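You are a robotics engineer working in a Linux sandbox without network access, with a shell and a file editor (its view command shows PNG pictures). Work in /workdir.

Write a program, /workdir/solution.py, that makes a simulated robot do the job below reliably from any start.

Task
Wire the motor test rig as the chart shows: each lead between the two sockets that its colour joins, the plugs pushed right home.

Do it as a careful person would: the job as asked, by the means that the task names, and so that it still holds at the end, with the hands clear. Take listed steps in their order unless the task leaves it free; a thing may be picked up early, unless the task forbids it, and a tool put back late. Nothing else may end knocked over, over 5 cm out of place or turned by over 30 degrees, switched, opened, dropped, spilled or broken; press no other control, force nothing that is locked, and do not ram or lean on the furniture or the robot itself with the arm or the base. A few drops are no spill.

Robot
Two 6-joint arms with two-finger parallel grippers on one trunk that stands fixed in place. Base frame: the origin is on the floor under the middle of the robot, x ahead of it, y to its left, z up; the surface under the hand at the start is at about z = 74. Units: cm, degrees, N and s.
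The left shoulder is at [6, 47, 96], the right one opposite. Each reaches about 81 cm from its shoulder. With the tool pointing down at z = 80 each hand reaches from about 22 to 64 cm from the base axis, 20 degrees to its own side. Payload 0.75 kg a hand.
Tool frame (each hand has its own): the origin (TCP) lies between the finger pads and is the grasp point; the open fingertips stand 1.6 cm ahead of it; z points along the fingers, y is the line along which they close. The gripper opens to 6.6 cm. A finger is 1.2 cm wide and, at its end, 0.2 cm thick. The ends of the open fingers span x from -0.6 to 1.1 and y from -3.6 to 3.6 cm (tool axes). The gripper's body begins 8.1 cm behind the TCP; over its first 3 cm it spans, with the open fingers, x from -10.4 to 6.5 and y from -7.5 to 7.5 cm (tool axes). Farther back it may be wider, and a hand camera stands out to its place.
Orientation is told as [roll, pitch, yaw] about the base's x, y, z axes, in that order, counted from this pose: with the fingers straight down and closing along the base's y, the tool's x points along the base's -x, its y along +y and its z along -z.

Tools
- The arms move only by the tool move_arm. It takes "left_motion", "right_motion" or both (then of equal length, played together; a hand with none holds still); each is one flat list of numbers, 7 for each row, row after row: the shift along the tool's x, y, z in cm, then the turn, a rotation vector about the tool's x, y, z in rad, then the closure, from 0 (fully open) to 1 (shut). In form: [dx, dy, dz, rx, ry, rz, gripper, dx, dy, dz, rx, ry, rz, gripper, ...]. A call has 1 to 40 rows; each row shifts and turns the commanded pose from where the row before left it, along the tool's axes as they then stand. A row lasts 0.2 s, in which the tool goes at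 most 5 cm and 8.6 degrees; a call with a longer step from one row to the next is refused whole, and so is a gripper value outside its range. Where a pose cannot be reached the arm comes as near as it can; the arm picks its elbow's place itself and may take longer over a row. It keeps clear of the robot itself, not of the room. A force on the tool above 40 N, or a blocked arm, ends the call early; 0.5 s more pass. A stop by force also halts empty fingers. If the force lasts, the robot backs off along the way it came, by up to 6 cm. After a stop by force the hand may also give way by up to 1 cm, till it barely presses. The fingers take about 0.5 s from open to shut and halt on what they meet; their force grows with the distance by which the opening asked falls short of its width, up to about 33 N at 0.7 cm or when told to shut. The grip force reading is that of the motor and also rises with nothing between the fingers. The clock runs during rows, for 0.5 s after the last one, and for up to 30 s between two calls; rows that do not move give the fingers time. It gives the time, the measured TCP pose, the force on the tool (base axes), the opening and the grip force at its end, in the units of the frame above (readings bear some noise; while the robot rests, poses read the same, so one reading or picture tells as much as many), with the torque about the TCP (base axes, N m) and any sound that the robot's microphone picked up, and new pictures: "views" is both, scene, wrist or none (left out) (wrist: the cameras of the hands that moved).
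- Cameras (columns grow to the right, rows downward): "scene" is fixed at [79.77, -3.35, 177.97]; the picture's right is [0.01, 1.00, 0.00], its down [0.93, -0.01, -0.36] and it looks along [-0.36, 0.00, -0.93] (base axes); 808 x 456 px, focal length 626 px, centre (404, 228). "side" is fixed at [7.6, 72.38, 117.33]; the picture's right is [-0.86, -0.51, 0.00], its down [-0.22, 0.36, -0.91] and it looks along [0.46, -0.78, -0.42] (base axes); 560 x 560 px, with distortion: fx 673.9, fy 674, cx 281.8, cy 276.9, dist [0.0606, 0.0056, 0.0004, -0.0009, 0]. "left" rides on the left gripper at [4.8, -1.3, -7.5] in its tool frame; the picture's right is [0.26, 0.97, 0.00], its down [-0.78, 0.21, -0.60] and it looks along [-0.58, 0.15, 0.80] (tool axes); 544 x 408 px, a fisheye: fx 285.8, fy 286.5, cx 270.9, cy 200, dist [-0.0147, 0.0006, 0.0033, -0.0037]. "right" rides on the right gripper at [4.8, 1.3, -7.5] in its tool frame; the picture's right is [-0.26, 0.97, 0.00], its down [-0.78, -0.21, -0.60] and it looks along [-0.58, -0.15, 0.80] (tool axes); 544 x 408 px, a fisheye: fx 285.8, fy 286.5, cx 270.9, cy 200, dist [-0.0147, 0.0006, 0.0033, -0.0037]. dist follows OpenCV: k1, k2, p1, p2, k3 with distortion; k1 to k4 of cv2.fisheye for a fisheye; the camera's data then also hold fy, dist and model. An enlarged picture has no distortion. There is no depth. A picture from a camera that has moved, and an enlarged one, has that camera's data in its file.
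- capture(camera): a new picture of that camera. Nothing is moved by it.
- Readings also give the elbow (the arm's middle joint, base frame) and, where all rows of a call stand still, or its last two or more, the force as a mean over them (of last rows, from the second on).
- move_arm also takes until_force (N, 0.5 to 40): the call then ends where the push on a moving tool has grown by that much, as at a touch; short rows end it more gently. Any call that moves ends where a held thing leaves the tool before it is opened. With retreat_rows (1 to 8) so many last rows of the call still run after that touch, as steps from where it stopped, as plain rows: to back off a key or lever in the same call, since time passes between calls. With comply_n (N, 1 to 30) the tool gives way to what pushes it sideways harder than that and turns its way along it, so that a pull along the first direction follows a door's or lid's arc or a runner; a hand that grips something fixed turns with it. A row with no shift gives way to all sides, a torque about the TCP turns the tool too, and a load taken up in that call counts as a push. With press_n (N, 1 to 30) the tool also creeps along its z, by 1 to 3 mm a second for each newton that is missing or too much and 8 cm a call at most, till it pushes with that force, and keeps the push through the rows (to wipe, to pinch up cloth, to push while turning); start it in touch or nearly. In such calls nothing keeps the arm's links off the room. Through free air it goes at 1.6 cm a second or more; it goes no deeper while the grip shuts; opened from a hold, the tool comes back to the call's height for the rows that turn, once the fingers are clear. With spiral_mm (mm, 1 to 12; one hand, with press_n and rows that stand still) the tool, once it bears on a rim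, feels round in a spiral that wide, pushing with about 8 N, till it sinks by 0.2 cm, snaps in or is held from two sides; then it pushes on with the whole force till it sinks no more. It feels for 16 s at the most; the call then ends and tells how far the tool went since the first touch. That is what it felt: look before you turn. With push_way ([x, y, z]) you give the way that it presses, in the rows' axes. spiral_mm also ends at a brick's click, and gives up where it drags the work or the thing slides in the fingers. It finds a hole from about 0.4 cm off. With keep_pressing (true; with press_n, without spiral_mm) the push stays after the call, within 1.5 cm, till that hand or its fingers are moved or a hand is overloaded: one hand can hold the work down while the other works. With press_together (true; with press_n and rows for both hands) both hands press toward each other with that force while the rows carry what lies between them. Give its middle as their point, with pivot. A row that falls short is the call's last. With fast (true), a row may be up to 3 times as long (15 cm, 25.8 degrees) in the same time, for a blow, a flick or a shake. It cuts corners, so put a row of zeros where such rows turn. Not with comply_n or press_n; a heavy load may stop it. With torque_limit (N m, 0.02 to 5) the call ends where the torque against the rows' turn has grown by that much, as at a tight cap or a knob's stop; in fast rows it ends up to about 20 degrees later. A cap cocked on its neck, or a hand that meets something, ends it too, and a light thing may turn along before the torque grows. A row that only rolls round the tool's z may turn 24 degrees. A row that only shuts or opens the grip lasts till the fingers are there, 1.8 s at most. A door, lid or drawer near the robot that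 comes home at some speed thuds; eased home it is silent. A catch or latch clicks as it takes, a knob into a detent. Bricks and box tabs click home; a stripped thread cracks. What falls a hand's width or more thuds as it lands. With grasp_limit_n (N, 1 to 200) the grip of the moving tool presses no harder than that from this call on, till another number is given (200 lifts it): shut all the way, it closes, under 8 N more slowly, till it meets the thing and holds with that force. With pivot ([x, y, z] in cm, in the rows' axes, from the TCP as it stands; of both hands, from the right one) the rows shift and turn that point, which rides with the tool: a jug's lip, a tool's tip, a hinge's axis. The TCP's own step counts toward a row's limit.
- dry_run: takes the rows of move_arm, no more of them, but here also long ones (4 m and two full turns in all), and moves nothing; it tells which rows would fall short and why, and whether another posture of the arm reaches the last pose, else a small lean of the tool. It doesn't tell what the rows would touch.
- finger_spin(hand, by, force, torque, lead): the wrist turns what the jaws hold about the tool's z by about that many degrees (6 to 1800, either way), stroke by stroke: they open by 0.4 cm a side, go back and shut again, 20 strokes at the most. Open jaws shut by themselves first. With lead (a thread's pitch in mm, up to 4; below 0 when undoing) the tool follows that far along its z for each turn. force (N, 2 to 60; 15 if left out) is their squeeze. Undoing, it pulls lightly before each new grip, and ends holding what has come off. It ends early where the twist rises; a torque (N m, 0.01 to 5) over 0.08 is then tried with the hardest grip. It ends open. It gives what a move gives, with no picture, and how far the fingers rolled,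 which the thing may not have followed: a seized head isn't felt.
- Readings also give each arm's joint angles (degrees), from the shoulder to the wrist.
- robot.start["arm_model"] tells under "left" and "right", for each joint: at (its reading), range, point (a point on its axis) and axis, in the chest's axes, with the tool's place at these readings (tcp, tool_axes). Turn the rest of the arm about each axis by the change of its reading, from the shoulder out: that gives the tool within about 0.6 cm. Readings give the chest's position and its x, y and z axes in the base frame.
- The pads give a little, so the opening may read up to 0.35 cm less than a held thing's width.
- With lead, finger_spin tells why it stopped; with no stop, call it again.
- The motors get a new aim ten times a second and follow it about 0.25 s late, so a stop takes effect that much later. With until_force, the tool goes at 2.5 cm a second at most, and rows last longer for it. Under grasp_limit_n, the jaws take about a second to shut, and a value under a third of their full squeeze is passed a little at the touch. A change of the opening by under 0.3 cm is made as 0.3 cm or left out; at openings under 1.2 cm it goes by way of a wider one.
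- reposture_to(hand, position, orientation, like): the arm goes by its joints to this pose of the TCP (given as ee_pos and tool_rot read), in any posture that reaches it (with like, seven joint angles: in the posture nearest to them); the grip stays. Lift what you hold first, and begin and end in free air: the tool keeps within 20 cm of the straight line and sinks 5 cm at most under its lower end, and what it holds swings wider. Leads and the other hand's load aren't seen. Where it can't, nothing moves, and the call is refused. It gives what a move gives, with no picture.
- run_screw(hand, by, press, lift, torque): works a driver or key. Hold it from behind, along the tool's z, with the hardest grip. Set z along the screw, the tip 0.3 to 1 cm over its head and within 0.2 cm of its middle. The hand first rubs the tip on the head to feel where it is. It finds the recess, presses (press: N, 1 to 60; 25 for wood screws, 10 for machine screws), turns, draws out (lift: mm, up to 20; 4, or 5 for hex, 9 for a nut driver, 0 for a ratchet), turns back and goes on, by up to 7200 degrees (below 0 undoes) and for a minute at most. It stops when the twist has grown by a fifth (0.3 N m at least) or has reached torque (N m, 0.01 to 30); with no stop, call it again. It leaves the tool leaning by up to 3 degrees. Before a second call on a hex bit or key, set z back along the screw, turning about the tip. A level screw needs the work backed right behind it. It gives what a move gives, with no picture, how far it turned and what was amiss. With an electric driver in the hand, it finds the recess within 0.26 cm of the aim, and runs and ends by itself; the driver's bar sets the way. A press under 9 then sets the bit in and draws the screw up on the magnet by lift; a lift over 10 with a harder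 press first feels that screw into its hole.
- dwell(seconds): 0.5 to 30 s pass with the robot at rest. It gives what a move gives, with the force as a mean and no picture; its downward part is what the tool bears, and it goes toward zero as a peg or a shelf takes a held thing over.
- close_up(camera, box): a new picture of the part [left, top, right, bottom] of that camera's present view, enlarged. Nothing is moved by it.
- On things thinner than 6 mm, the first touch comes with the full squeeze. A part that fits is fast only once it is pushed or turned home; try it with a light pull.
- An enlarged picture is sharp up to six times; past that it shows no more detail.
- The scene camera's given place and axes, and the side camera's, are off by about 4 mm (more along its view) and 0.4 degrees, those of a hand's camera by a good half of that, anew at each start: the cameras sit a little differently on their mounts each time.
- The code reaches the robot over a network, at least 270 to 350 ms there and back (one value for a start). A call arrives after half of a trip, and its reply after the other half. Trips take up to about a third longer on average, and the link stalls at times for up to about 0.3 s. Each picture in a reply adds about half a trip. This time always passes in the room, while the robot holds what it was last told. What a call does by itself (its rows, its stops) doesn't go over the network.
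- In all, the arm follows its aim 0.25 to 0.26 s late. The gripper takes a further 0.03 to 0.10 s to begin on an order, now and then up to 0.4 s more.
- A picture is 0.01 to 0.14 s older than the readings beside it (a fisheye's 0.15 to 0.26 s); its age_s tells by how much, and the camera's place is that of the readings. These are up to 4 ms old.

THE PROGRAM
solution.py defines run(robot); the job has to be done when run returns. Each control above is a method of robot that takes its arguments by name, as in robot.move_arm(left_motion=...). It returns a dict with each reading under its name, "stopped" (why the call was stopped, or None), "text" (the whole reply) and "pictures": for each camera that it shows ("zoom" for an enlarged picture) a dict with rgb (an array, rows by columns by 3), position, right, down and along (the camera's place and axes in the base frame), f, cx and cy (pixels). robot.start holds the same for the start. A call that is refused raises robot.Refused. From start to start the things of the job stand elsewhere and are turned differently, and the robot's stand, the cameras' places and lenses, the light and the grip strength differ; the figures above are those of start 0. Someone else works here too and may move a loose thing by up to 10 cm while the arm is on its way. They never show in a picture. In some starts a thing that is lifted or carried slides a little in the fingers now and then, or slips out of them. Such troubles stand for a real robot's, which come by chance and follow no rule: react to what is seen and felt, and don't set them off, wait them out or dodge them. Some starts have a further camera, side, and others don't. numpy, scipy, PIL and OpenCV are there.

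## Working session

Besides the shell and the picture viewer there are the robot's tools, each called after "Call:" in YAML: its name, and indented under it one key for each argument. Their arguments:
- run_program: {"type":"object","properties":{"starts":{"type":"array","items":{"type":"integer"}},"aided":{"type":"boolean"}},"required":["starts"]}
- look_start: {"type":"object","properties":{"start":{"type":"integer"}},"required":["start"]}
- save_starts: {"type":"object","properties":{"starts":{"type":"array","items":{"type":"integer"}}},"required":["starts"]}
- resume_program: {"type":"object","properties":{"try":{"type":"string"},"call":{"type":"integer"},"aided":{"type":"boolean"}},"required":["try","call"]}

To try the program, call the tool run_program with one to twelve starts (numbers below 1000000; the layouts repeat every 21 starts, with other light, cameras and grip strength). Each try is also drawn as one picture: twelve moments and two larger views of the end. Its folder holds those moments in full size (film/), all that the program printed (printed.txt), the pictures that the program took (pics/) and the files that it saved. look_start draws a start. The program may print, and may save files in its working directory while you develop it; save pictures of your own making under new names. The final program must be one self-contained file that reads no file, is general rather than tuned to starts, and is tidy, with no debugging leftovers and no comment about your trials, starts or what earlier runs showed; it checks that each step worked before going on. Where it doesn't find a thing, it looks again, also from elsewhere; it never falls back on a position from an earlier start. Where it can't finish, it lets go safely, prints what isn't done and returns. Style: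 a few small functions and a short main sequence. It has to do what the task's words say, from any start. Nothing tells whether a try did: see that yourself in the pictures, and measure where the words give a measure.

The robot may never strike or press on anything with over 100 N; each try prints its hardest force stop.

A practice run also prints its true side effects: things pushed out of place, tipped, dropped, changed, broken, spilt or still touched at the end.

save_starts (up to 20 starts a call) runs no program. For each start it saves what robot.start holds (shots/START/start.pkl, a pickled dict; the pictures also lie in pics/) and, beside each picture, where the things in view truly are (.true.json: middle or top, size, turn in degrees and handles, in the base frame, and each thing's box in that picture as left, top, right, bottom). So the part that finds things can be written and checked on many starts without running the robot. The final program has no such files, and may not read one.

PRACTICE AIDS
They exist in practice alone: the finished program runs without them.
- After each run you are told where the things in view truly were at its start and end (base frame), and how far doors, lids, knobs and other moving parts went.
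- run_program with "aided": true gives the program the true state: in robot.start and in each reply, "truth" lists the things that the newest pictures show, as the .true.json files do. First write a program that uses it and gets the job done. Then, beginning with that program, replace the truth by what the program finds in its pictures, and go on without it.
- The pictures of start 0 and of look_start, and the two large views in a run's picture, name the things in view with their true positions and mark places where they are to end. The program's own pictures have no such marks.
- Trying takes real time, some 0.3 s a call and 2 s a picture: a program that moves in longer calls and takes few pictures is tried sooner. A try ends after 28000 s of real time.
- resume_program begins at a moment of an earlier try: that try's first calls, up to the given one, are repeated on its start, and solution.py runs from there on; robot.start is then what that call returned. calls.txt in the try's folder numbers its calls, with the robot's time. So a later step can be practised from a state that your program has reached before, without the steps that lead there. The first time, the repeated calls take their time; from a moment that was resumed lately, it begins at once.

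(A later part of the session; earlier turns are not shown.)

```bash
cd /workdir && wc -l src/*.py devwrap.py && cat src/a_base.py src/b_arm.py
```

```text
  126 src/a_base.py
  206 src/b_arm.py
  152 src/c_rig.py
  209 src/d_see.py
  113 src/e_plan.py
  300 src/f_job.py
   45 devwrap.py
 1151 total
"""Wires the motor test rig as its chart shows.

The rig serves as the target on which both arms are calibrated. A plug is taken off the table with
the hand leaning over its cord, so that the hand, leaning the other way, holds it upright. A plug
that can't be taken so where it lies is first laid out in front of the rig.
Lengths are in cm, angles in degrees; poses are 4 x 4 matrices in the base frame.
"""
import itertools

import cv2
import numpy as np
from scipy.optimize import least_squares
from scipy.spatial.transform import Rotation

TABLE, DECK, HIGH = 74.0, 78.15, 90.0  # heights of the table, of the modules' tops and of travel
UP = np.array([0.0, 0.0, 1.0])


class Setback(Exception):
    """A step didn't work; the plug is looked for and tried anew."""


# ---------------------------------------------------------------- geometry

inv, norm = np.linalg.inv, np.linalg.norm


def first(option):
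    return option[0]


def unit(v):
    return v / norm(v, axis=-1, keepdims=True)


def rot(axes, angles):
    return Rotation.from_euler(axes, angles, degrees=True).as_matrix()


def rotvec(T):
    return Rotation.from_matrix(T[:3, :3]).as_rotvec()


def pose(R=np.eye(3), p=(0, 0, 0)):
    T = np.eye(4)
    T[:3, :3], T[:3, 3] = R, p
    return T


def twist(x):
    return pose(Rotation.from_rotvec(x[:3]).as_matrix(), x[3:])


def shifted(T, by):
    return pose(p=by) @ T


def raised(T, height):
    return shifted(T, max(height - T[2, 3], 0) * UP)


def apply(T, points):
    return np.asarray(points, float) @ T[:3, :3].T + T[:3, 3]


def inside(x, y, box, margin=0.0):
    return (x > box[0] - margin) & (x < box[1] + margin) & (y > box[2] - margin) & (y < box[3] + margin)


DOWN = np.diag([-1.0, 1.0, -1.0])


def leaning(heading, lean):
    """Tool axes with the fingers leaning toward the heading and the camera on the other side."""
    return rot("ZY", [heading, -lean]) @ DOWN


class View:
    """An undistorted picture with its camera's pose T."""

    def __init__(self, pic):
        u, _, v = np.linalg.svd(np.column_stack([pic["right"], pic["down"], pic["along"]]))
        self.rgb, self.T = pic["rgb"], pose(u @ v, pic["position"])
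        self.K = np.array([[pic["f"], 0, pic["cx"] - .5], [0, pic["f"], pic["cy"] - .5], [0, 0, 1]])

    def pixels(self, points, T=None):
        q = apply(inv(self.T if T is None else T), points) @ self.K.T
        return q[..., :2] / np.maximum(q[..., 2:], 1e-3)

    def on_plane(self, px, plane):
        """The x and y at which the pixels' rays meet the plane."""
        q = np.c_[px, np.ones(len(px))] @ inv(self.homography(plane)).T
        return q[:, :2] / q[:, 2:]

    def homography(self, plane):
        return self.K @ (inv(self.T) @ plane)[:3, [0, 1, 3]]

    def sample(self, image, points):
        """The image's values where a grid of points shows; 0 outside the picture."""
        return cv2.remap(image, np.float32(self.pixels(points)), None, cv2.INTER_LINEAR)

    def cover(self, solids):
        """Where convex solids, given by their corners, show."""
        mask = np.zeros(self.rgb.shape[:2], np.uint8)
        for corners in solids:
            hull = cv2.convexHull(np.int32(np.clip(self.pixels(corners), -9999, 9999) * 8))
            cv2.fillConvexPoly(mask, hull, 1, shift=3)
        return mask > 0


def grid(scale, box):
    """The x and y of the pixels of a top view, at so many pixels per cm."""
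    return np.mgrid[box[0]:box[1]:1 / scale, box[2]:box[3]:1 / scale]


def correlate(image, patch, mask):
    score = cv2.matchTemplate(image, patch, cv2.TM_CCOEFF_NORMED, mask=np.uint8(mask))
    return np.where(np.abs(score) <= 1, score, 0)


def best_of(score):
    return np.unravel_index(np.argmax(score), score.shape)


def disc(radius):
    return cv2.getStructuringElement(cv2.MORPH_ELLIPSE, (2 * round(radius) + 1,) * 2)


# ---------------------------------------------------------------- the arms

WRIST_AXES = rot("Y", -90) @ DOWN
STIFFNESS = np.array([550, 550, 550, 200, 200, 200])  # of the joints, in N cm per degree
PICTURE = np.array([544, 408])
WIDE, NEAR, HELD = (70, 0, 474, 330), (130, 0, 410, 240), (171, 40, 371, 240)  # parts of a hand camera's picture
HALVES = (75, 0, 290, 120), (252, 0, 467, 120)
FINGERTIP = [(x, y, 1.6) for x in (-.12, .87) for y in (0, .2)]
FINGER = [*FINGERTIP, (-2.2, .55, -5), (1.9, .45, -5), (-2.2, 3, -5), (2.3, 3, -5)]
KNUCKLE = list(itertools.product((-2.3, 2.9), (.65, 3.4), (-6.6, -4.8)))
PALM = [list(itertools.product((-2, 2), (-7.5, 7.5), (-8.1, -11))),
        [(x, y, z) for x, z in ((5.4, -6.7), (6.2, -7.9), (0, -9)) for y in (-3.3, 3.3)],  # camera
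        [(x, y, z) for x, z in ((-9.7, -9.3), (-11.1, -11.6), (0, -9)) for y in (-3.3, 3.3)]]  # bracket


def jaws(width, parts=(FINGER, KNUCKLE)):
    """The corners of the fingers' parts, in the tool's frame."""
    return [(np.array(part) + (0, width / 2, 0)) * (1, side, 1) for part in parts for side in (1, -1)]


class Arm:
    """One arm. Its poses are the true ones: those of the joints' readings plus their calibrated offsets."""

    def __init__(self, robot, side):
        self.robot, self.side, self.sign = robot, side, 1 if side == "left" else -1
        model = robot.start["arm_model"][side]
        shoulder, elbow, wrist, tcp = np.array([*(model["point"][i] for i in (1, 3, 5)), model["tcp"]])
        self.shoulder = shoulder + robot.start["chest position"]
        self.links = norm([elbow - shoulder, wrist - elbow, tcp - wrist], axis=1)
        self.crook = np.degrees(np.arccos(unit(elbow - shoulder)[2])) - model["at"][1]
        self.shoulder_end = model["range"][1][1]
        self.offsets, self.mount_error, self.grip = np.zeros(6), np.zeros(6), 0.0
        self.take_in(robot.start)
        self.aim = self.reading
        camera = View(robot.start["pictures"][side])
        self.mount, self.lens, self.snaps = inv(self.reading) @ camera.T, camera.K, 0

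    def take_in(self, reply):
        self.reading = pose(rot("xyz", reply[self.side + "_tool_rot"]) @ DOWN, reply[self.side + "_ee_pos"])
        self.width, self.force = reply[self.side + "_gripper_width"], np.array(reply[self.side + "_wrist_force"])

    def forward(self, q):
        upper, fore = rot("ZY", [[q[0], q[1] + self.crook - 90], [q[0], q[1] + q[2] - 90]])
        R = fore @ rot("XYX", q[3:]) @ WRIST_AXES
        return pose(R, self.shoulder + self.links @ [upper[:, 0], fore[:, 0], R[:, 2]])

    def joints(self, T):
        """Elbow up, wrist bent the usual way; beyond reach, the all but stretched arm."""
        upper, fore, hand = self.links
        w = T[:3, 3] - hand * T[:3, 2] - self.shoulder
        r = min(norm(w), upper + fore - .3)
        a, b = np.degrees(np.arccos([(upper ** 2 + r * r - fore ** 2) / (2 * upper * r),
                                     (fore ** 2 + r * r - upper ** 2) / (2 * fore * r)]))
        heading, rise = np.degrees([np.arctan2(w[1], w[0]), np.arcsin(unit(w)[2])])
        M = rot("ZY", [heading, b - rise]).T @ T[:3, :3] @ WRIST_AXES.T
        wrist = np.arctan2(M[1, 0], -M[2, 0]), np.arccos(np.clip(M[0, 0], -1, 1)), np.arctan2(M[0, 1], M[0, 2])
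        return np.r_[heading, 90 - rise - a - self.crook, a + b + self.crook, np.degrees(wrist)]

    def ease(self, T):
        """By how many degrees the pose is clear of the joints' ends and of the singular postures."""
        q = self.joints(T) - self.offsets
        return min(self.shoulder_end - q[1], q[1] + 45, (q[2] - self.crook - 20) / 2, 140 - q[2],
                   105 - abs(q[3]), q[4] - 14, 116 - q[4], 165 - abs(q[5]))

    @property
    def tool(self):
        return self.forward(self.joints(self.reading) + self.offsets)

    def camera(self, q):
        return self.forward(q + self.offsets) @ self.mount @ twist(self.mount_error)

    def send(self, rows, **options):
        reply = self.robot.move_arm(**{self.side + "_motion": np.ravel(rows).tolist()}, **options)
        self.take_in(reply)
        self.snaps += "snap" in reply["text"]
        self.stopped = reply["stopped"] or ("out of reach" in reply["text"] and "the arm fell short")
        return reply

    def play(self, path, rest=0, **options):
        """Runs the commanded pose along the path, then holds it for so many rows; gives the last reply."""
        steps = [inv(a) @ b for a, b in zip([self.aim] + path, path)] + [np.eye(4)] * rest
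        self.aim = path[-1] if path else self.aim
        for i in range(0, len(steps), 40):
            reply = self.send([(*s[:3, 3], *rotvec(s), self.grip) for s in steps[i:i + 40]], **options)
            if self.stopped:
                if "sank" not in self.stopped: dbg("STOP", self.stopped[:90])
                self.aim = self.reading
                break
        return reply

    def go(self, path, rest=0):
        """Runs a path on which nothing should stop the arm."""
        self.play(path, rest)
        if self.stopped:
            raise Setback(self.stopped)

    def line(self, goal, step):
        """A straight path of commanded poses."""
        turn, shift = rotvec(inv(self.aim) @ goal), goal[:3, 3] - self.aim[:3, 3]
        n = int(max(norm(shift) / step, norm(turn) / .12)) + 1
        return [shifted(self.aim @ twist(np.r_[turn * t, 0, 0, 0]), shift * t) for t in np.arange(1, n + 1) / n]

    def sweep(self, q0, q1, floor=0):
        """A path on which all joints turn evenly, raised where it dips under the floor."""
        n = int(np.abs(q1 - q0).max() / 9) + 1
        while True:
            path = [raised(self.forward(q), floor) for q in np.linspace(q0, q1, n + 1)]
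            steps = [inv(a) @ b for a, b in zip(path, path[1:])]
            excess = max(max(norm(s[:3, 3]) / 3.5, norm(rotvec(s)) / .14) for s in steps)
            if excess <= 1:
                return path[1:]
            n = int(n * excess) + 1

    def travel(self, goal, rest=1):
        """Goes up, across and down to the goal."""
        self.aim = self.reading
        here, there = self.joints(self.aim), self.joints(goal) - self.offsets
        over_here, over_there = (self.joints(raised(self.forward(q), HIGH)) for q in (here, there))
        floor = min(self.forward(over_here)[2, 3], self.forward(over_there)[2, 3], HIGH)
        self.go(self.sweep(here, over_here) + self.sweep(over_here, over_there, floor)
                + self.sweep(over_there, there), rest)

    def nudge(self, by, step=1.5):
        self.go(self.line(shifted(self.aim, by), step))

    def head_for(self, goal, step=.7):
        self.go(self.line(self.aim @ inv(self.tool) @ goal, step))

    def settle(self, goal, within, point):
        """Goes straight to the goal; works against the joints' friction till the tool's point is there."""
        for attempt in range(9):
            miss = apply(goal, point) - apply(self.tool, point)
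            miss[2] -= np.clip(miss[2], -.15, .15)
            if attempt < 2 and norm(rotvec(inv(self.tool) @ goal)) > .015:
                self.head_for(goal)
            elif norm(miss) > within:
                self.nudge(.75 * miss, .7)
            else:
                break
        dbg("settle", attempt, apply(goal, point) - apply(self.tool, point), np.degrees(rotvec(goal @ inv(self.tool))))

    def press_down(self, force=4, **options):
        return self.play([], 12, press_n=force, push_way=(-self.tool[2, :3]).tolist(), **options)

    def bear(self, force):
        """Winds the joints up by as much as it takes for the tool to meet this force."""
        q = self.joints(self.reading)
        levers = np.degrees([(self.forward(q + turn) - self.forward(q))[:3, 3] for turn in np.eye(6)])
        return self.play(self.line(self.forward(self.joints(self.aim) + levers @ (self.force - force) / STIFFNESS), .4))

    def relax(self):
        """Unwinds the joints, so that the tool presses on nothing."""
        for _ in range(4):
            self.bear(2 * UP)
            if norm(self.force) < 7:
                break
        self.aim = self.reading

    def open_to(self, width, rest=0):
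        """Sets the opening; without rows of rest, it changes during the next move."""
        self.grip = float(np.clip(1 - width / 6.6, 0, 1))
        if rest:
            self.play([], rest)

    def squeeze(self, force=200):
        self.play([], 3, grasp_limit_n=force)

    def regrip(self):
        """Lets go for a moment, too short for a springy cord to pull the plug away, and grips with full force."""
        self.send([(0, 0, 0, 0, 0, 0, grip) for grip in (1 - 1.5 / 6.6, 1, 1, 1)], grasp_limit_n=200)

    def look(self, box):
        view = View(self.robot.close_up(camera=self.side, box=list(box))["pictures"]["zoom"])
        view.arm, view.q, view.width = self, self.joints(view.T @ inv(self.mount)), self.width
        view.T, self.view = self.camera(view.q), view
        return view

    def zoom_on(self, point, size):
        """A picture of so many cm round a point."""
        ray, f = apply(inv(self.camera(self.joints(self.reading))), point), self.lens[0, 0]
        middle, half = self.lens[:2, 2] + f * np.arccos(unit(ray)[2]) * unit(ray[:2]), f * size / 2 / norm(ray)
        middle = np.clip(middle, half, PICTURE - half)
        return self.look(np.r_[middle - half, middle + half].astype(int).tolist())

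    def look_at(self, target, heading, lean, distance, box):
        """Points the fingers at the target, or as near to it as they can, and takes a picture."""
        R, homeward = leaning(heading, lean), unit((self.shoulder - target) * (1, 1, 0))
        goals = [pose(R, target - distance * R[:, 2] + shift * homeward) for shift in range(25)]
        self.travel(max(goals, key=lambda goal: min(self.ease(goal), 4)), 2)
        return self.look(box)

    def park(self):
        """Goes out of the way, to where the camera overlooks the arm's half of the table."""
        self.open_to(6.6)
        goal = pose(leaning(-15 * self.sign, 20), (34, 26 * self.sign, 117))
        if norm(self.tool[:3, 3] - goal[:3, 3]) > 3:
            self.travel(goal, 2)


def hidden(view, margin):
    """Where the fingers, grown by about the margin, hide a hand camera's view."""
    tool = view.T @ inv(view.arm.mount @ twist(view.arm.mount_error))
    mask = view.cover(apply(tool, part) for part in jaws(view.width))
    return cv2.dilate(np.uint8(mask), disc(margin * view.K[0, 0] / 10)) > 0
```

```bash
cd /workdir && cat src/c_rig.py src/d_see.py
```

```text
# ---------------------------------------------------------------- the rig

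# In the rig's frame: x away from its user, y to the left, z = 0 on the modules' tops.
SOCKETS = {"SUPPLY +": (4.7, 11.9), "SUPPLY -": (4.7, 7.9), "METER COM": (4.7, 2.7), "METER V": (4.7, -1.1),
           "METER A": (4.7, -4.9), "MOTOR +": (4.7, -9.1), "MOTOR -": (4.7, -12.7),
           "SWITCH IN": (-4.7, 10.2), "SWITCH OUT": (-4.7, 5.8),
           "SPEED LOW": (-4.7, -2.4), "SPEED WIPER": (-4.7, -6.4), "SPEED HIGH": (-4.7, -10.4)}
RED_SOCKETS = ("SUPPLY +", "METER V", "METER A", "MOTOR +")
BOARD = (-7.1, 12.2, -15.1, 15.1)  # boxes are (x from, x to, y from, y to)
MODULES = {(3.4, 11.6, 5.5, 14.2): (75, 110, 115), (3.4, 11.6, -6.9, 4.6): (215, 215, 200),
           (3.4, 11.6, -14.2, -7.7): (85, 85, 85), (-6.0, 1.5, 3.0, 12.9): (140, 140, 140),
           (-6.0, 1.5, -12.6, -0.2): (200, 190, 140)}  # with their colours
FITTINGS = {(-2.7, -0.7, 6.7, 9.3): DECK + .8, (-2.7, -0.7, -7.4, -5.4): DECK + 1.2,
            (6.8, 9.0, -13.7, -8.3): DECK + 2}  # rocker, knob and motor, with their heights
SURROUNDINGS = {(-99, 99, -99, 99): TABLE, (-99, -28, -99, 99): 82, (14, 99, -33, 33): 90,
                (-99, 99, -99, -47): 78}  # table, stand, chart and trays


def drawn_face(x, y):
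    """The rig's colours, seen from above."""
    face = np.full(x.shape + (3,), (110, 145, 165), np.uint8)
    face[inside(x, y, BOARD)] = 150, 120, 80
    for box, colour in MODULES.items():
        face[inside(x, y, box)] = colour
    for name, (sx, sy) in SOCKETS.items():
        r = np.hypot(x - sx, y - sy)
        face[r < .75] = (200, 70, 65) if name in RED_SOCKETS else 60
        face[r < .3] = 160
        face[r < .23] = 45
    return face


def search_rig(view):
    """The rig's rough pose, found by sliding its drawing over a top view."""
    x, y = grid(3, (6, 94, -44, 44))
    top, found = view.sample(view.rgb, np.dstack([x, y, 0 * x + DECK])), []
    for yaw in range(-45, 46, 3):
        u, v = np.tensordot(rot("Z", -yaw)[:2, :2], grid(9, (-17, 17, -17, 17)), 1)
        score = correlate(top, cv2.blur(drawn_face(u, v), (3, 3))[::3, ::3], inside(u, v, BOARD)[::3, ::3])
        at = best_of(score)
        found.append((score[at], pose(rot("Z", yaw), (x[at] + 17, y[at] + 17, DECK))))
    return max(found, key=first)


def peak(score):
    """The best match's shift (columns, rows) from the map's middle, or None."""
    i, j = best_of(score)
    if score[i, j] < .6 or not (0 < i < len(score) - 1 and 0 < j < len(score) - 1):
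        return None
    fine = [(a - c) / (2 * (a + c - 2 * b) - 1e-9) for a, b, c in (score[i, j - 1:j + 2], score[i - 1:i + 2, j])]
    return np.array([j, i]) + fine - len(score) // 2


class Rig:
    """The rig's pose T, the plugs that stand in it, and the sightings of it that calibrate the arms."""

    def __init__(self, T, arms):
        self.T, self.rough, self.arms = T, T, arms
        self.sightings, self.plugged, self.mishaps = [], {}, []

    def socket(self, name):
        return apply(self.T, (*SOCKETS[name], 0))

    def blocks(self):
        """Boxes with their tops' heights: those of the rig's body, and those of what stands on it."""
        body = [(BOARD, TABLE + 1), *((box, DECK) for box in MODULES)]
        plugs = [(np.repeat(SOCKETS[name], 2) + (-.6, .6, -.6, .6), DECK + 5.5) for name in self.plugged]
        return body, [*FITTINGS.items(), *plugs]

    def ground(self, points):
        """The height of the table or of the rig under each point."""
        x, y, _ = np.moveaxis(apply(inv(self.T), points), -1, 0)
        return np.max([np.where(inside(x, y, box), top, TABLE) for box, top in self.blocks()[0]], 0)

    def covers(self, view):
        """Where the rig's body shows in a view, and where the things on it do."""
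        return [view.cover(apply(self.T, list(itertools.product(np.add(box[:2], (-.4, .4)), np.add(box[2:], (-.4, .4)),
                                                                (foot - DECK, top - DECK + .2)))) for box, top in blocks)
                for blocks, foot in zip(self.blocks(), (TABLE, DECK))]

    def match(self, view, reach):
        """For each socket in view, its name and how well its drawing matches at each shift."""
        rgb = np.pad(cv2.GaussianBlur(view.rgb, (0, 0), .7), ((reach, reach), (reach, reach), (0, 0)), "edge")
        for name, (sx, sy) in SOCKETS.items():
            px = view.pixels(self.socket(name) + [(a, b, 0) for a in (-1, 1) for b in (-1, 1)])
            (u0, v0), (u1, v1) = np.floor(px.min(0)).astype(int), np.ceil(px.max(0)).astype(int)
            if min(u0, v0) < 0 or max(u1, v1) > min(view.rgb.shape[:2]) or v1 - v0 < 8:
                continue
            v, u = np.mgrid[3 * v0:3 * v1, 3 * u0:3 * u1] / 3
            x, y = view.on_plane(np.c_[u.ravel(), v.ravel()], self.T).T.reshape(2, *u.shape)
            patch = cv2.GaussianBlur(drawn_face(x, y), (0, 0), 2.5)[::3, ::3]
            window = rgb[v0:v1 + 2 * reach, u0:u1 + 2 * reach]
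            yield name, correlate(window, patch, np.hypot(x - sx, y - sy)[::3, ::3] < 1.1)

    def sight(self, view, doubt):
        """Finds the sockets in a view whose pose is off by about doubt degrees; notes and counts those that agree."""
        f, start, spread = view.K[0, 0], view.T, doubt * np.repeat([.01, .2], 3)
        maps = [score for _, score in self.match(view, int(f * np.radians(doubt)) + 5)]
        if not maps:
            return 0
        votes = sum(cv2.dilate(np.maximum(m, 0) ** 3, disc(5)) for m in maps)
        dv, du = np.array(best_of(cv2.GaussianBlur(votes, (0, 0), 3))) - len(votes) // 2
        x = np.array([dv / f, -du / f, 0, 0, 0, 0])
        for reach in (14, 5, 3):
            view.T = start @ twist(x)
            shifts = {name: peak(score) for name, score in self.match(view, reach)}
            names = np.array([name for name in shifts if shifts[name] is not None])
            if len(names) < 4:
                view.T = start
                return 0
            points = np.array([self.socket(name) for name in names])
            px = view.pixels(points) + [shifts[name] for name in names]
            for width in (reach / 2, .6):
                x = least_squares(lambda x: np.r_[(view.pixels(points, start @ twist(x)) - px).ravel(), x / spread / 2],
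                                  x, loss="cauchy", f_scale=width, x_scale=spread).x
        agree, view.T = norm(view.pixels(points, start @ twist(x)) - px, axis=1) < 1.5, start
        if agree.sum() >= 6:
            self.sightings.append((view, apply(inv(self.T), points[agree]), px[agree]))
        return agree.sum()

    def calibrate(self):
        """Fits the rig's pose, the joints' offsets and the cameras' mounts; gives the typical miss in pixels."""
        spread = np.r_[.03, 1, 1, np.tile(np.r_[1.5, .7, .7, 3, 3, 3, [.003] * 3, [.2] * 3], 2)]

        def misfit(x):
            self.T = self.rough @ twist(np.r_[0, 0, x[:3], 0])
            for arm, part in zip(self.arms, x[3:].reshape(2, 12)):
                arm.offsets, arm.mount_error = part[:6].copy(), part[6:].copy()
            misses = [view.pixels(apply(self.T, points), view.arm.camera(view.q)) - px
                      for view, points, px in self.sightings]
            return np.r_[np.vstack(misses).ravel(), x / spread]

        x = least_squares(misfit, 0 * spread, x_scale=5 * spread, loss="soft_l1", f_scale=2, ftol=1e-5).x
        return np.median(np.abs(misfit(x)[:-len(x)]))


def survey(robot, arms):
    """Finds the rig and calibrates both arms on it."""
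    score, T = search_rig(View(robot.start["pictures"]["scene"]))
    rig = Rig(T, arms)
    for arm in arms:
        arm.park()
    for arm in arms:
        for heading, lean in ((25, 20), (-10, 45), (-70, 45), (-60, 10), (-115, 10)):
            n = rig.sight(arm.look_at(T[:3, 3], heading * arm.sign, lean, 18, WIDE), 7)
            dbg(arm.side, heading, lean, n)
        arm.park()
    miss = rig.calibrate()
    dbg(score, miss, rig.T[:3, 3], arms[0].offsets, arms[0].mount_error, arms[1].offsets, arms[1].mount_error)
    return rig


# ---------------------------------------------------------------- leads in pictures

COLOURS = {"red": (.1, .5), "yellow": (0, .5), "green": (.05, .35), "blue": (.2, .42), "black": (.1, .55)}
SCALE = 8  # pixels per cm in top views


def ring(radius, z):
    angles = np.radians(np.arange(22.5, 360, 45))
    return np.c_[radius * np.cos(angles), radius * np.sin(angles), np.full(8, z)]


# A plug's frame lies where its pin leaves its body, with z along the pin and y across two flats.
BODY = np.vstack([ring(.48, 0), ring(.61, -.13), ring(.61, -2.67), ring(.48, -2.8)])
PIN = np.vstack([ring(.21, 0), ring(.21, 1.35), ring(.11, 1.56)])
TAIL = np.vstack([ring(.35, -2.8), ring(.22, -3.7)])
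TIP, GRIPPED = np.array([0, 0, 1.55]), np.array([0, 0, -1.6])


def plug_at(point, heading, pitch=0):
    """A plug with its gripped part at the point and its cord leaving toward the heading, upward by the pitch."""
    return pose(leaning(heading, pitch - 90), point) @ pose(p=-GRIPPED)


def bearings(axis):
    """The heading and the pitch of a plug whose pin points along the axis."""
    return np.degrees([np.arctan2(-axis[1], -axis[0]), np.arcsin(-axis[2])])


def stencil(u, v):
    """Weights that give a high sum on a thick bar with a cord at one end; u runs toward the cord."""
    parts = ((1, (-1.5, 1.1, 0, .45)), (-.7, (-1.5, 2.4, .7, 1.1)), (-.5, (-2.4, -1.75, 0, .5)),
             (.25, (1.4, 2.4, 0, .15)), (-.25, (1.45, 2.4, .45, .65)))
    return sum(weight * inside(u, abs(v), box, .01) / inside(u, abs(v), box, .01).sum() for weight, box in parts)


def tint(view, colour):
    """How strongly each pixel shows a lead's colour; COLOURS holds the values for 'not' and 'surely'."""
    r, g, b = cv2.split(np.float32(cv2.GaussianBlur(view.rgb, (0, 0), .8) / view.arm.table_colour * (55, 70, 82)))
    top = np.maximum(np.maximum(r, g), b)
    hues = {"red": r - np.maximum(g, b), "yellow": np.minimum(r, 1.1 * g) - b,
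            "green": g - np.maximum(r, b), "blue": b - np.maximum(r, g)}
    if colour in hues:
        return hues[colour] / (top + 3)
    return np.maximum(1 - top / 50, -.4) - 2 * np.maximum(np.max(list(hues.values()), 0) / (top + 3) - .25, 0)


def evidence(view, colour):
    low, high = COLOURS[colour]
    return np.clip((tint(view, colour) - low) / (high - low), 0, 1)


def maxima(score, points, apart, least, count):
    """The indices of the highest scores, best first, at points that lie so far apart."""
    score, found = score.copy(), []
    while len(found) < count and score.max() > least:
        found.append(best_of(score))
        score[norm(points - points[found[-1]], axis=2) < apart] = least
    return found


def wiring_in(view, rig):
    """The two sockets of each colour, from the dots on the chart (a plan of the rig), or None."""
    x, y = grid(SCALE, (0, 30, -40, 40))
    points = apply(rig.T @ pose(rot("Y", -65), (16, 0, TABLE - DECK)), np.dstack([x, y, 0 * x]))
    r, free = norm(grid(SCALE, (-2, 2.1, -2, 2.1)), axis=0), view.sample(np.float32(~hidden(view, .3)), points)
    core, rim, dots = r < .7, (r > 1.2) & (r < 1.8), []
    for colour in COLOURS:
        score = cv2.filter2D(view.sample(evidence(view, colour), points), -1, core / core.sum() - rim / rim.sum())
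        dots += [(x[at] + 1j * y[at]) for at in maxima(score * cv2.erode(free, disc(SCALE)), points, 3, .4, 2)]
    if len(dots) < 2 * len(COLOURS):
        return None
    dots, sockets = np.array(dots), np.array([complex(*xy) for xy in SOCKETS.values()])
    a, b = dots[list(best_of(abs(dots[:, None] - dots)))]
    plans = [p + (dots - a) * (q - p) / (b - a) for p, q in itertools.permutations(sockets, 2)]
    gaps = min((abs(plan[:, None] - sockets) for plan in plans if .5 < plan.std() / dots.std() < 1),
               key=lambda gaps: gaps.min(1).sum())
    names = [list(SOCKETS)[i] for i in gaps.argmin(1)]
    dbg("chart", gaps.min(1))
    if gaps.min(1).max() < 1.5 and len(set(names)) == len(names):
        return dict(zip(COLOURS, zip(names[::2], names[1::2])))


class Map:
    """A top view of a part of the table, put together from views: for each colour, where it shows."""

    def __init__(self, rig, views, area):
        x, y = grid(SCALE, area)
        self.points = np.dstack([x, y, rig.ground(np.dstack([x, y, 0 * x])) + .55])
        self.on_rig, sharpness = self.points[..., 2] > TABLE + 1, []
        for view in views:
            body, things = rig.covers(view)
            seen, past_rig = (view.sample(np.float32(~mask), self.points) > .99 for mask in (hidden(view, .2) | things, body))
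            sharpness.append((seen & (past_rig | self.on_rig)) * view.K[0, 0] / norm(self.points - view.T[:3, 3], axis=2) ** 2)
        self.views, self.seen, self.source = views, np.max(sharpness, 0) > 0, np.argmax(sharpness, 0)

    def shows(self, colour):
        return self.seen * np.choose(self.source, [v.sample(evidence(v, colour), self.points) for v in self.views])

    def plugs(self, colour):
        """(Score, pose) of the likeliest lying plugs of a colour."""
        shown, headings, square = np.float32(self.shows(colour)), np.arange(0, 360, 15), grid(SCALE, (-3.5, 3.6) * 2)
        scores = [cv2.filter2D(shown, -1, stencil(*np.tensordot(rot("Z", -h)[:2, :2], square, 1))) for h in headings]
        score, heading = np.max(scores, 0) - .3 * self.on_rig, headings[np.argmax(scores, 0)]
        return [(score[at], plug_at(self.points[at], heading[at])) for at in maxima(score, self.points, 3, .2, 8)]

    def stands(self, colour, socket):
        """How much of a plug of this colour shows above a socket."""
        across, height = grid(5, (-.4, .5, 1.6, 2.9))[..., None]
        return max(view.sample(evidence(view, colour), socket + height * UP
                               + across * unit(np.cross(UP, socket - view.T[:3, 3]))).mean() for view in self.views)


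def search_plug(views, colour, plug, reach):
    """The score and the pose of the plug that fits the views best, within reach (x, y, z, heading, pitch) of a guess."""
    u, v = grid(4, (-2.25, 2.3, -1, 1.1)) * np.array([1, .9])[:, None, None]
    u, v, weights = (a[stencil(u, v) != 0] for a in (u, v, stencil(u, v)))
    shown = [cv2.GaussianBlur(np.where(hidden(view, 0), .3, evidence(view, colour)), (0, 0), 4) for view in views]
    guess, chance = np.r_[apply(plug, GRIPPED), bearings(plug[:3, 2])], np.random.default_rng(0)
    x = chance.uniform(-1, 1, (20000, 5)) * reach
    for step in (1, .7, .5, .3, .2, .1):
        centres, cords = guess[:3] + x[:, :3], rot("ZY", (guess[3:] + x[:, 3:]) * (1, -1))[..., 0]
        score = -.03 * norm(x[:, :2], axis=1)
        for view, image in zip(views, shown):
            sides = unit(np.cross(cords, centres - view.T[:3, 3]))
            points = centres[:, None] + u[:, None] * cords[:, None] + v[:, None] * sides[:, None]
            score += view.sample(image, points) @ weights / len(views)
        best = x[np.argsort(-score)[:60]]
        x = np.clip(np.repeat(best, 50, 0) + step * chance.normal(0, (.3, .3, .5, 12, 15), (3000, 5)), -reach, reach)
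    return score.max(), plug_at(guess[:3] + best[0, :3], *guess[3:] + best[0, 3:])


def triangulate(views, plugs):
    """The point and the axis on which a plug's poses, each fitted in one view, agree."""
    points = [apply(plug, GRIPPED) for plug in plugs]
    rays = [unit(point - view.T[:3, 3]) for view, point in zip(views, points)]
    across = [np.eye(3) - np.outer(ray, ray) for ray in rays]
    planes = [unit(np.cross(ray, plug[:3, 2])) for ray, plug in zip(rays, plugs)]
    axis = np.linalg.solve(sum(np.outer(n, n) for n in planes) + .003 * np.eye(3), sum(plug[:3, 2] for plug in plugs))
    return np.linalg.solve(sum(across), sum(a @ point for a, point in zip(across, points))), unit(axis)


def outline(view, T, parts):
    """Points on the outline of a plug's parts, in its frame, and the outward directions there, in the picture."""
    points, normals = [], []
    for part in parts:
        px = view.pixels(apply(T, part))
        hull = cv2.convexHull(np.float32(px), returnPoints=False)[:, 0]
        a, b = hull, np.roll(hull, -1)
        lengths = np.cumsum(np.r_[0, norm(px[b] - px[a], axis=1)])
        side, share = np.divmod(np.interp(np.arange(0, lengths[-1], 3), lengths, range(len(lengths))), 1)
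        a, b = a[side.astype(int)], b[side.astype(int)]
        edge, out = part[a] + share[:, None] * (part[b] - part[a]), unit(px[b] - px[a])[:, ::-1] * (1, -1)
        others = view.cover(apply(T, other) for other in (BODY, PIN, TAIL) if other is not part)
        bare = view.sample(np.float32(others), apply(T, edge)[None])[0] == 0
        points, normals = [*points, *edge[bare]], [*normals, *out[bare]]
    return np.array(points), np.array(normals)


def fit_plug(view, colour, start, spread):
    """The share of a plug's outline that fits the picture, and its pose, sought near the start.

    The spread tells how far it may turn about and shift along its own axes."""
    hue, free = tint(view, colour)[..., None], np.float32(~hidden(view, .05))
    rgb = cv2.GaussianBlur(np.sqrt(np.float32(view.rgb)), (0, 0), .8) / 10
    pixel = norm(start[:3, 3] - view.T[:3, 3]) / view.K[0, 0]
    spread, pivot = np.r_[np.radians(spread[:3]), spread[3:]], pose(p=GRIPPED)

    def placed(x):
        return start @ pivot @ twist(x) @ inv(pivot)

    def fit(x):
        for image, reach in ((hue, .4), (hue, .25), (rgb, .15), (rgb, .08), (rgb, .04)):
            points, normals = outline(view, placed(x), [BODY] if image is hue else [BODY, PIN, TAIL])
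            steps = np.arange(-int(reach / pixel) - 3, int(reach / pixel) + 4)
            across = np.float32(view.pixels(apply(placed(x), points))[:, None] + steps[:, None] * normals[:, None])
            values, clear = (np.atleast_3d(cv2.remap(a, across, None, cv2.INTER_LINEAR)) for a in (image, free))
            drops = (values[:, :-4] + values[:, 1:-3] - values[:, 3:-1] - values[:, 4:]) * (clear[:, :-4] * clear[:, 4:] > .99)
            drops = drops[..., 0] if image is hue else norm(drops, axis=2)
            in_view = clear[:, len(steps) // 2 - 3, 0] * clear[:, len(steps) // 2 + 3, 0] > .99
            found, edge = in_view & (drops.max(1) > .15), across[np.arange(len(points)), drops.argmax(1) + 2]

            def misses(x):
                return ((view.pixels(apply(placed(x), points)) - edge) * normals).sum(1)[found] * pixel

            x = least_squares(lambda x: np.r_[np.tanh(misses(x) / (reach / 3 + pixel)) / 2, x / spread], x,
                              x_scale=spread, ftol=1e-4).x
        return (np.abs(misses(x)) < max(.025, 1.5 * pixel)).sum() / (in_view.sum() + 5), x

    fits = [fit(spread * (0, tilt, 0, 0, 0, along)) for tilt, along in ((0, 0), (0, -1.2), (0, 1.2), (-1.5, 0), (1.5, 0))]
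    share, x = max(fits, key=lambda f: f[0] - .005 * norm(f[1] / spread) ** 2)
    return share, placed(x)


def way_to_socket(rig, view, name, plug):
    """The share of a socket's rings that shows, and the shift to its middle from a plug's tip that stands on the rig."""
    x, y = grid(50, (-1.6, 1.61) * 2)
    points = apply(rig.T, np.dstack([x + SOCKETS[name][0], y + SOCKETS[name][1], 0 * x]))
    top = view.sample(cv2.GaussianBlur(np.sqrt(np.float32(view.rgb)), (0, 0), 1), points)
    slopes = cv2.Sobel(top, -1, 0, 1) + 1j * cv2.Sobel(top, -1, 1, 0)
    edges = (slopes ** 2).sum(2)  # with twice their angle, so that it is all one which side is the brighter
    edges /= abs(edges) + 2
    z = (x + 1j * y)[36:-36, 36:-36]
    rings = sum(np.exp(-((abs(z) - radius) / .03) ** 2) for radius in (.75, .3, .23)) * np.exp(-2j * np.angle(z))
    score = (cv2.filter2D(edges.real, -1, rings.real) - cv2.filter2D(edges.imag, -1, rings.imag)) / abs(rings).sum()
    at = best_of(score * (np.hypot(x, y) < .8))
    tip = apply(rig.T, (*view.on_plane(view.pixels(apply(plug, [TIP])), rig.T)[0], 0))
    return score[at], points[at] - tip
```

```bash
cd /workdir && cat src/e_plan.py devwrap.py build.sh
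```

```text
# ---------------------------------------------------------------- choosing poses

PINCH = np.array([.3, 0, 1.2])  # where a plug's axis passes between the fingers
AJAR = 2.2  # the opening with which the fingers go round a plug
ROOMY, BLOCKED = .45, -3  # the merits of a pose that is good enough and of one that can't be taken
TETHER = 31  # how far a plug is taken from its lead's other plug


def hold(tilt=50, flip=0, roll=0):
    """A held plug's pose in the tool's frame; by default, the hold in which it is plugged in."""
    return pose(rot("ZXY", [roll, flip, -tilt]).T, PINCH) @ pose(p=-GRIPPED)


TILTS = (80, 65, 95, 50, 110, 125, 140)
PLAIN_HOLDS = [hold(tilt) for tilt in TILTS]  # those from which the hand can turn about the plug to the default
HOLDS = [hold(tilt, flip, roll) for roll in (0, -18, 18, -33, 33) for flip in (0, 180) for tilt in TILTS]
CORD_HOLDS = [held @ pose(p=2.6 * UP) for held in HOLDS]
HAND = np.vstack([np.linspace(a, b, int(norm(b - a)) + 2) for part in (*jaws(AJAR), *PALM)
                  for a, b in itertools.combinations(np.array(part, float), 2)])


def backed(tool, by):
    return tool @ pose(p=(0, 0, -by))


def room_for(rig, tool):
    """How far the hand is clear of the table and of what stands on it; the fingertips need less room than the rest."""
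    x, y, z = apply(inv(rig.T) @ tool, HAND).T
    share, room = np.clip((1.6 - HAND[:, 2]) / 6, 0, 1), 1.5
    for box, top in itertools.chain(*rig.blocks(), SURROUNDINGS.items()):
        beside = np.max([box[0] - x, x - box[1], box[2] - y, y - box[3]], 0) / (.3 + .7 * share)
        above = (z + DECK - top + .5 * (1 - share)) / (.15 + .85 * share)
        room = min(room, np.maximum(beside, above).min())
    return room


def merit(rig, arm, tool):
    """The hand's room at a pose, unless the joints' ease there is less; marked down where such a pose has failed."""
    ease = min(arm.ease(T) for T in (tool, backed(tool, 4), shifted(tool, 8 * UP))) / 10
    if ease <= 0:
        return BLOCKED + ease
    failures = sum(norm((T - tool)[:3] * (4, 4, 4, .5)) < 1 for T in rig.mishaps)
    return min(room_for(rig, tool), ease) + ease / 100 - .4 * failures


def seats(rig, name):
    """The poses in which a plug may stand in a socket."""
    return [pose(leaning(heading, 0), rig.socket(name)) for heading in range(-110, 111, 10)]


def best_grasp(rig, arms, plugs, holds):
    """The merit of the best way for a hand to be on one of these plugs, and its arm, plug and hold."""
    return max(((merit(rig, arm, plug @ inv(held)), arm, plug, held)
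                for arm, plug, held in itertools.product(arms, plugs, holds)), key=first)


def spots(rig, scene, colour, plug):
    """Bare places on the table for a lying plug, as costs, points and headings, the cheapest first.

    A spot is cheap if it is near, and if the cord comes to it without a sharp turn or a pull."""
    clutter = np.max([scene.shows(other) > .5 for other in COLOURS if other != colour], 0) | ~scene.seen | scene.on_rig
    room = cv2.distanceTransform(np.uint8(~clutter), cv2.DIST_L2, 3)[::3 * SCALE, ::3 * SCALE].ravel() / SCALE
    places = scene.points[::3 * SCALE, ::3 * SCALE].reshape(-1, 3)
    anchors = [rig.socket(name) for name in rig.plugged if rig.plugged[name] == colour]
    source, found = anchors[0] if anchors else apply(plug, (0, 0, -15)), []
    for (place, space), heading in itertools.product(zip(places, room), range(-180, 180, 15)):
        way = (source - place)[:2]
        turn = abs((np.degrees(np.arctan2(way[1], way[0])) - heading + 180) % 360 - 180)
        if space > 1.5 and place[0] > 26 and not (anchors and norm(way) + turn / 20 > TETHER):
            cost = norm(place - plug[:3, 3]) / 20 + turn / 45 + max(4 - space, 0) / 2 + abs(20 - norm(way)) / 6
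            found.append((cost, place, heading))
    return sorted(found, key=first)


def best_spot(rig, places, arm, holds, rating):
    """The spot at which an arm had best set a plug down, and the hold for that; the rating tells how good
    a spot is for the step after."""
    best = np.inf, None, None
    for cost, place, heading in places:
        if cost > best[0]:
            break
        room, _, spot, held = best_grasp(rig, [arm], [plug_at(place, heading)], holds)
        if room > ROOMY:
            best = min(best, (cost + 4 * max(1 - rating(spot), 0), spot, held), key=first)
    return best[1:]


def next_move(rig, scene, colour, name, plugs):
    """The arm, the plug and the hold to take it with, the spot to set it down at (or None),
    and whether that arm then plugs it in."""
    rooms = {arm: best_grasp(rig, [arm], seats(rig, name), [hold()])[0] for arm in rig.arms}
    users = [arm for arm in rig.arms if rooms[arm] >= min(max(rooms.values()), .7)]
    room, arm, plug, held = best_grasp(rig, users, plugs, [hold()])
    if room > ROOMY:
        return arm, plug, held, None, True

    def for_turning(spot):
        return merit(rig, arm, spot @ inv(hold()))

    def for_users(spot):
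        return min(best_grasp(rig, users, [spot @ pose(rot("X", turn))], PLAIN_HOLDS[:3])[0] for turn in (0, -40, 40))

    for arms, holds, least, rating in ((users, PLAIN_HOLDS, ROOMY, for_turning), (rig.arms, HOLDS, .2, for_users),
                                       (rig.arms, HOLDS + CORD_HOLDS, BLOCKED, for_users)):
        room, arm, plug, _ = best_grasp(rig, arms, plugs, holds)
        if room > least:
            holds = [held for held in holds if merit(rig, arm, plug @ inv(held)) > min(room, .7) - .1]
            spot, held = best_spot(rig, spots(rig, scene, colour, plug), arm, holds, rating)
            if spot is not None and (rating is for_users or rating(spot) > ROOMY):
                return arm, plug, held, spot, rating is for_turning
    raise Setback("no hand can get at the plug")

# ---- dev only
import pickle as _pickle, time as _time, traceback as _tb
class _Log:
    def __init__(s, robot):
        s._r, s.log, s.start, s.Refused = robot, [], robot.start, robot.Refused
        s._keep('start', {}, robot.start)
    def _keep(s, name, k, r):
        r = dict(r); r['pictures'] = {c: {a: b for a, b in p.items() if a != 'rgb'} for c, p in r.get('pictures', {}).items()}
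        if _rigs: r['_state'] = _pickle.dumps(({a: b for a, b in _rigs[-1].__dict__.items() if a not in ('arms', 'sightings', 'robot')}, [{a: b for a, b in arm.__dict__.items() if a not in ('robot', 'view')} for arm in _rigs[-1].arms]))
        s.log.append((name, k, r))
    def __getattr__(s, name):
        def f(**k):
            r = getattr(s._r, name)(**k); s._keep(name, k, r); return r
        return f
_notes, _rigs = [], []
_init = Rig.__init__
def _reg(s, *a): _init(s, *a); _rigs.append(s)
Rig.__init__ = _reg
def _restore(robot, blob):
    r, A = _pickle.loads(blob); arms = [Arm.__new__(Arm) for a in A]
    for arm, a in zip(arms, A):
        arm.__dict__.update(a, robot=robot)
        if 'left_ee_pos' in robot.start:
            arm.take_in(robot.start)
    rig = Rig(r['T'], arms); rig.__dict__.update(r); return rig
def _truth(p):
    t = [t for t in _robot.log[-1][2].get('truth', []) if t['name'].endswith(' plug')]
    if t:
        t = min(t, key=lambda t: norm(np.array(t['centre']) - p - 2 * UP)); return f"T{t['centre']}/{t['tilt']}"
_ORDER=[('yellow','SWITCH OUT'),('yellow','METER A'),('green','METER COM'),('green','SPEED LOW'),('blue','MOTOR +'),('blue','SPEED WIPER'),('black','MOTOR -'),('black','SUPPLY -'),('red','SUPPLY +'),('red','SWITCH IN')]
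def _hd(T): return round(np.degrees(np.arctan2(-T[1, 2], -T[0, 2])))
def _pl(T): return None if T is None else f"({T[0,3]:.1f},{T[1,3]:.1f},{T[2,3]:.1f})@{_hd(T)}"
def dbg(*a):
    _notes.append(f"[{len(_robot.log)-1}] " + ' '.join(str(np.round(x, 2)) if isinstance(x, (float, np.ndarray)) else str(x) for x in a))
    if _live: print(_notes[-1])
_run, _live = run, False
def run(robot):
    global _robot
    _robot = _Log(robot); np.set_printoptions(suppress=True, precision=2, linewidth=200)
    try: _run(_robot)
    except Exception: _notes.append(_tb.format_exc()[-700:]); print('EXC', _tb.format_exc()[-200:])
    finally:
        if not _live:
            _pickle.dump(_robot.log, open('log.pkl', 'wb')); open('notes.txt', 'w').write('\n'.join(_notes) + '\n')
cd /workdir; cat src/*.py $1 devwrap.py > solution.py; python3 -m pyflakes solution.py 2>/dev/null || python3 -c "import ast;ast.parse(open('/workdir/solution.py').read())"
```

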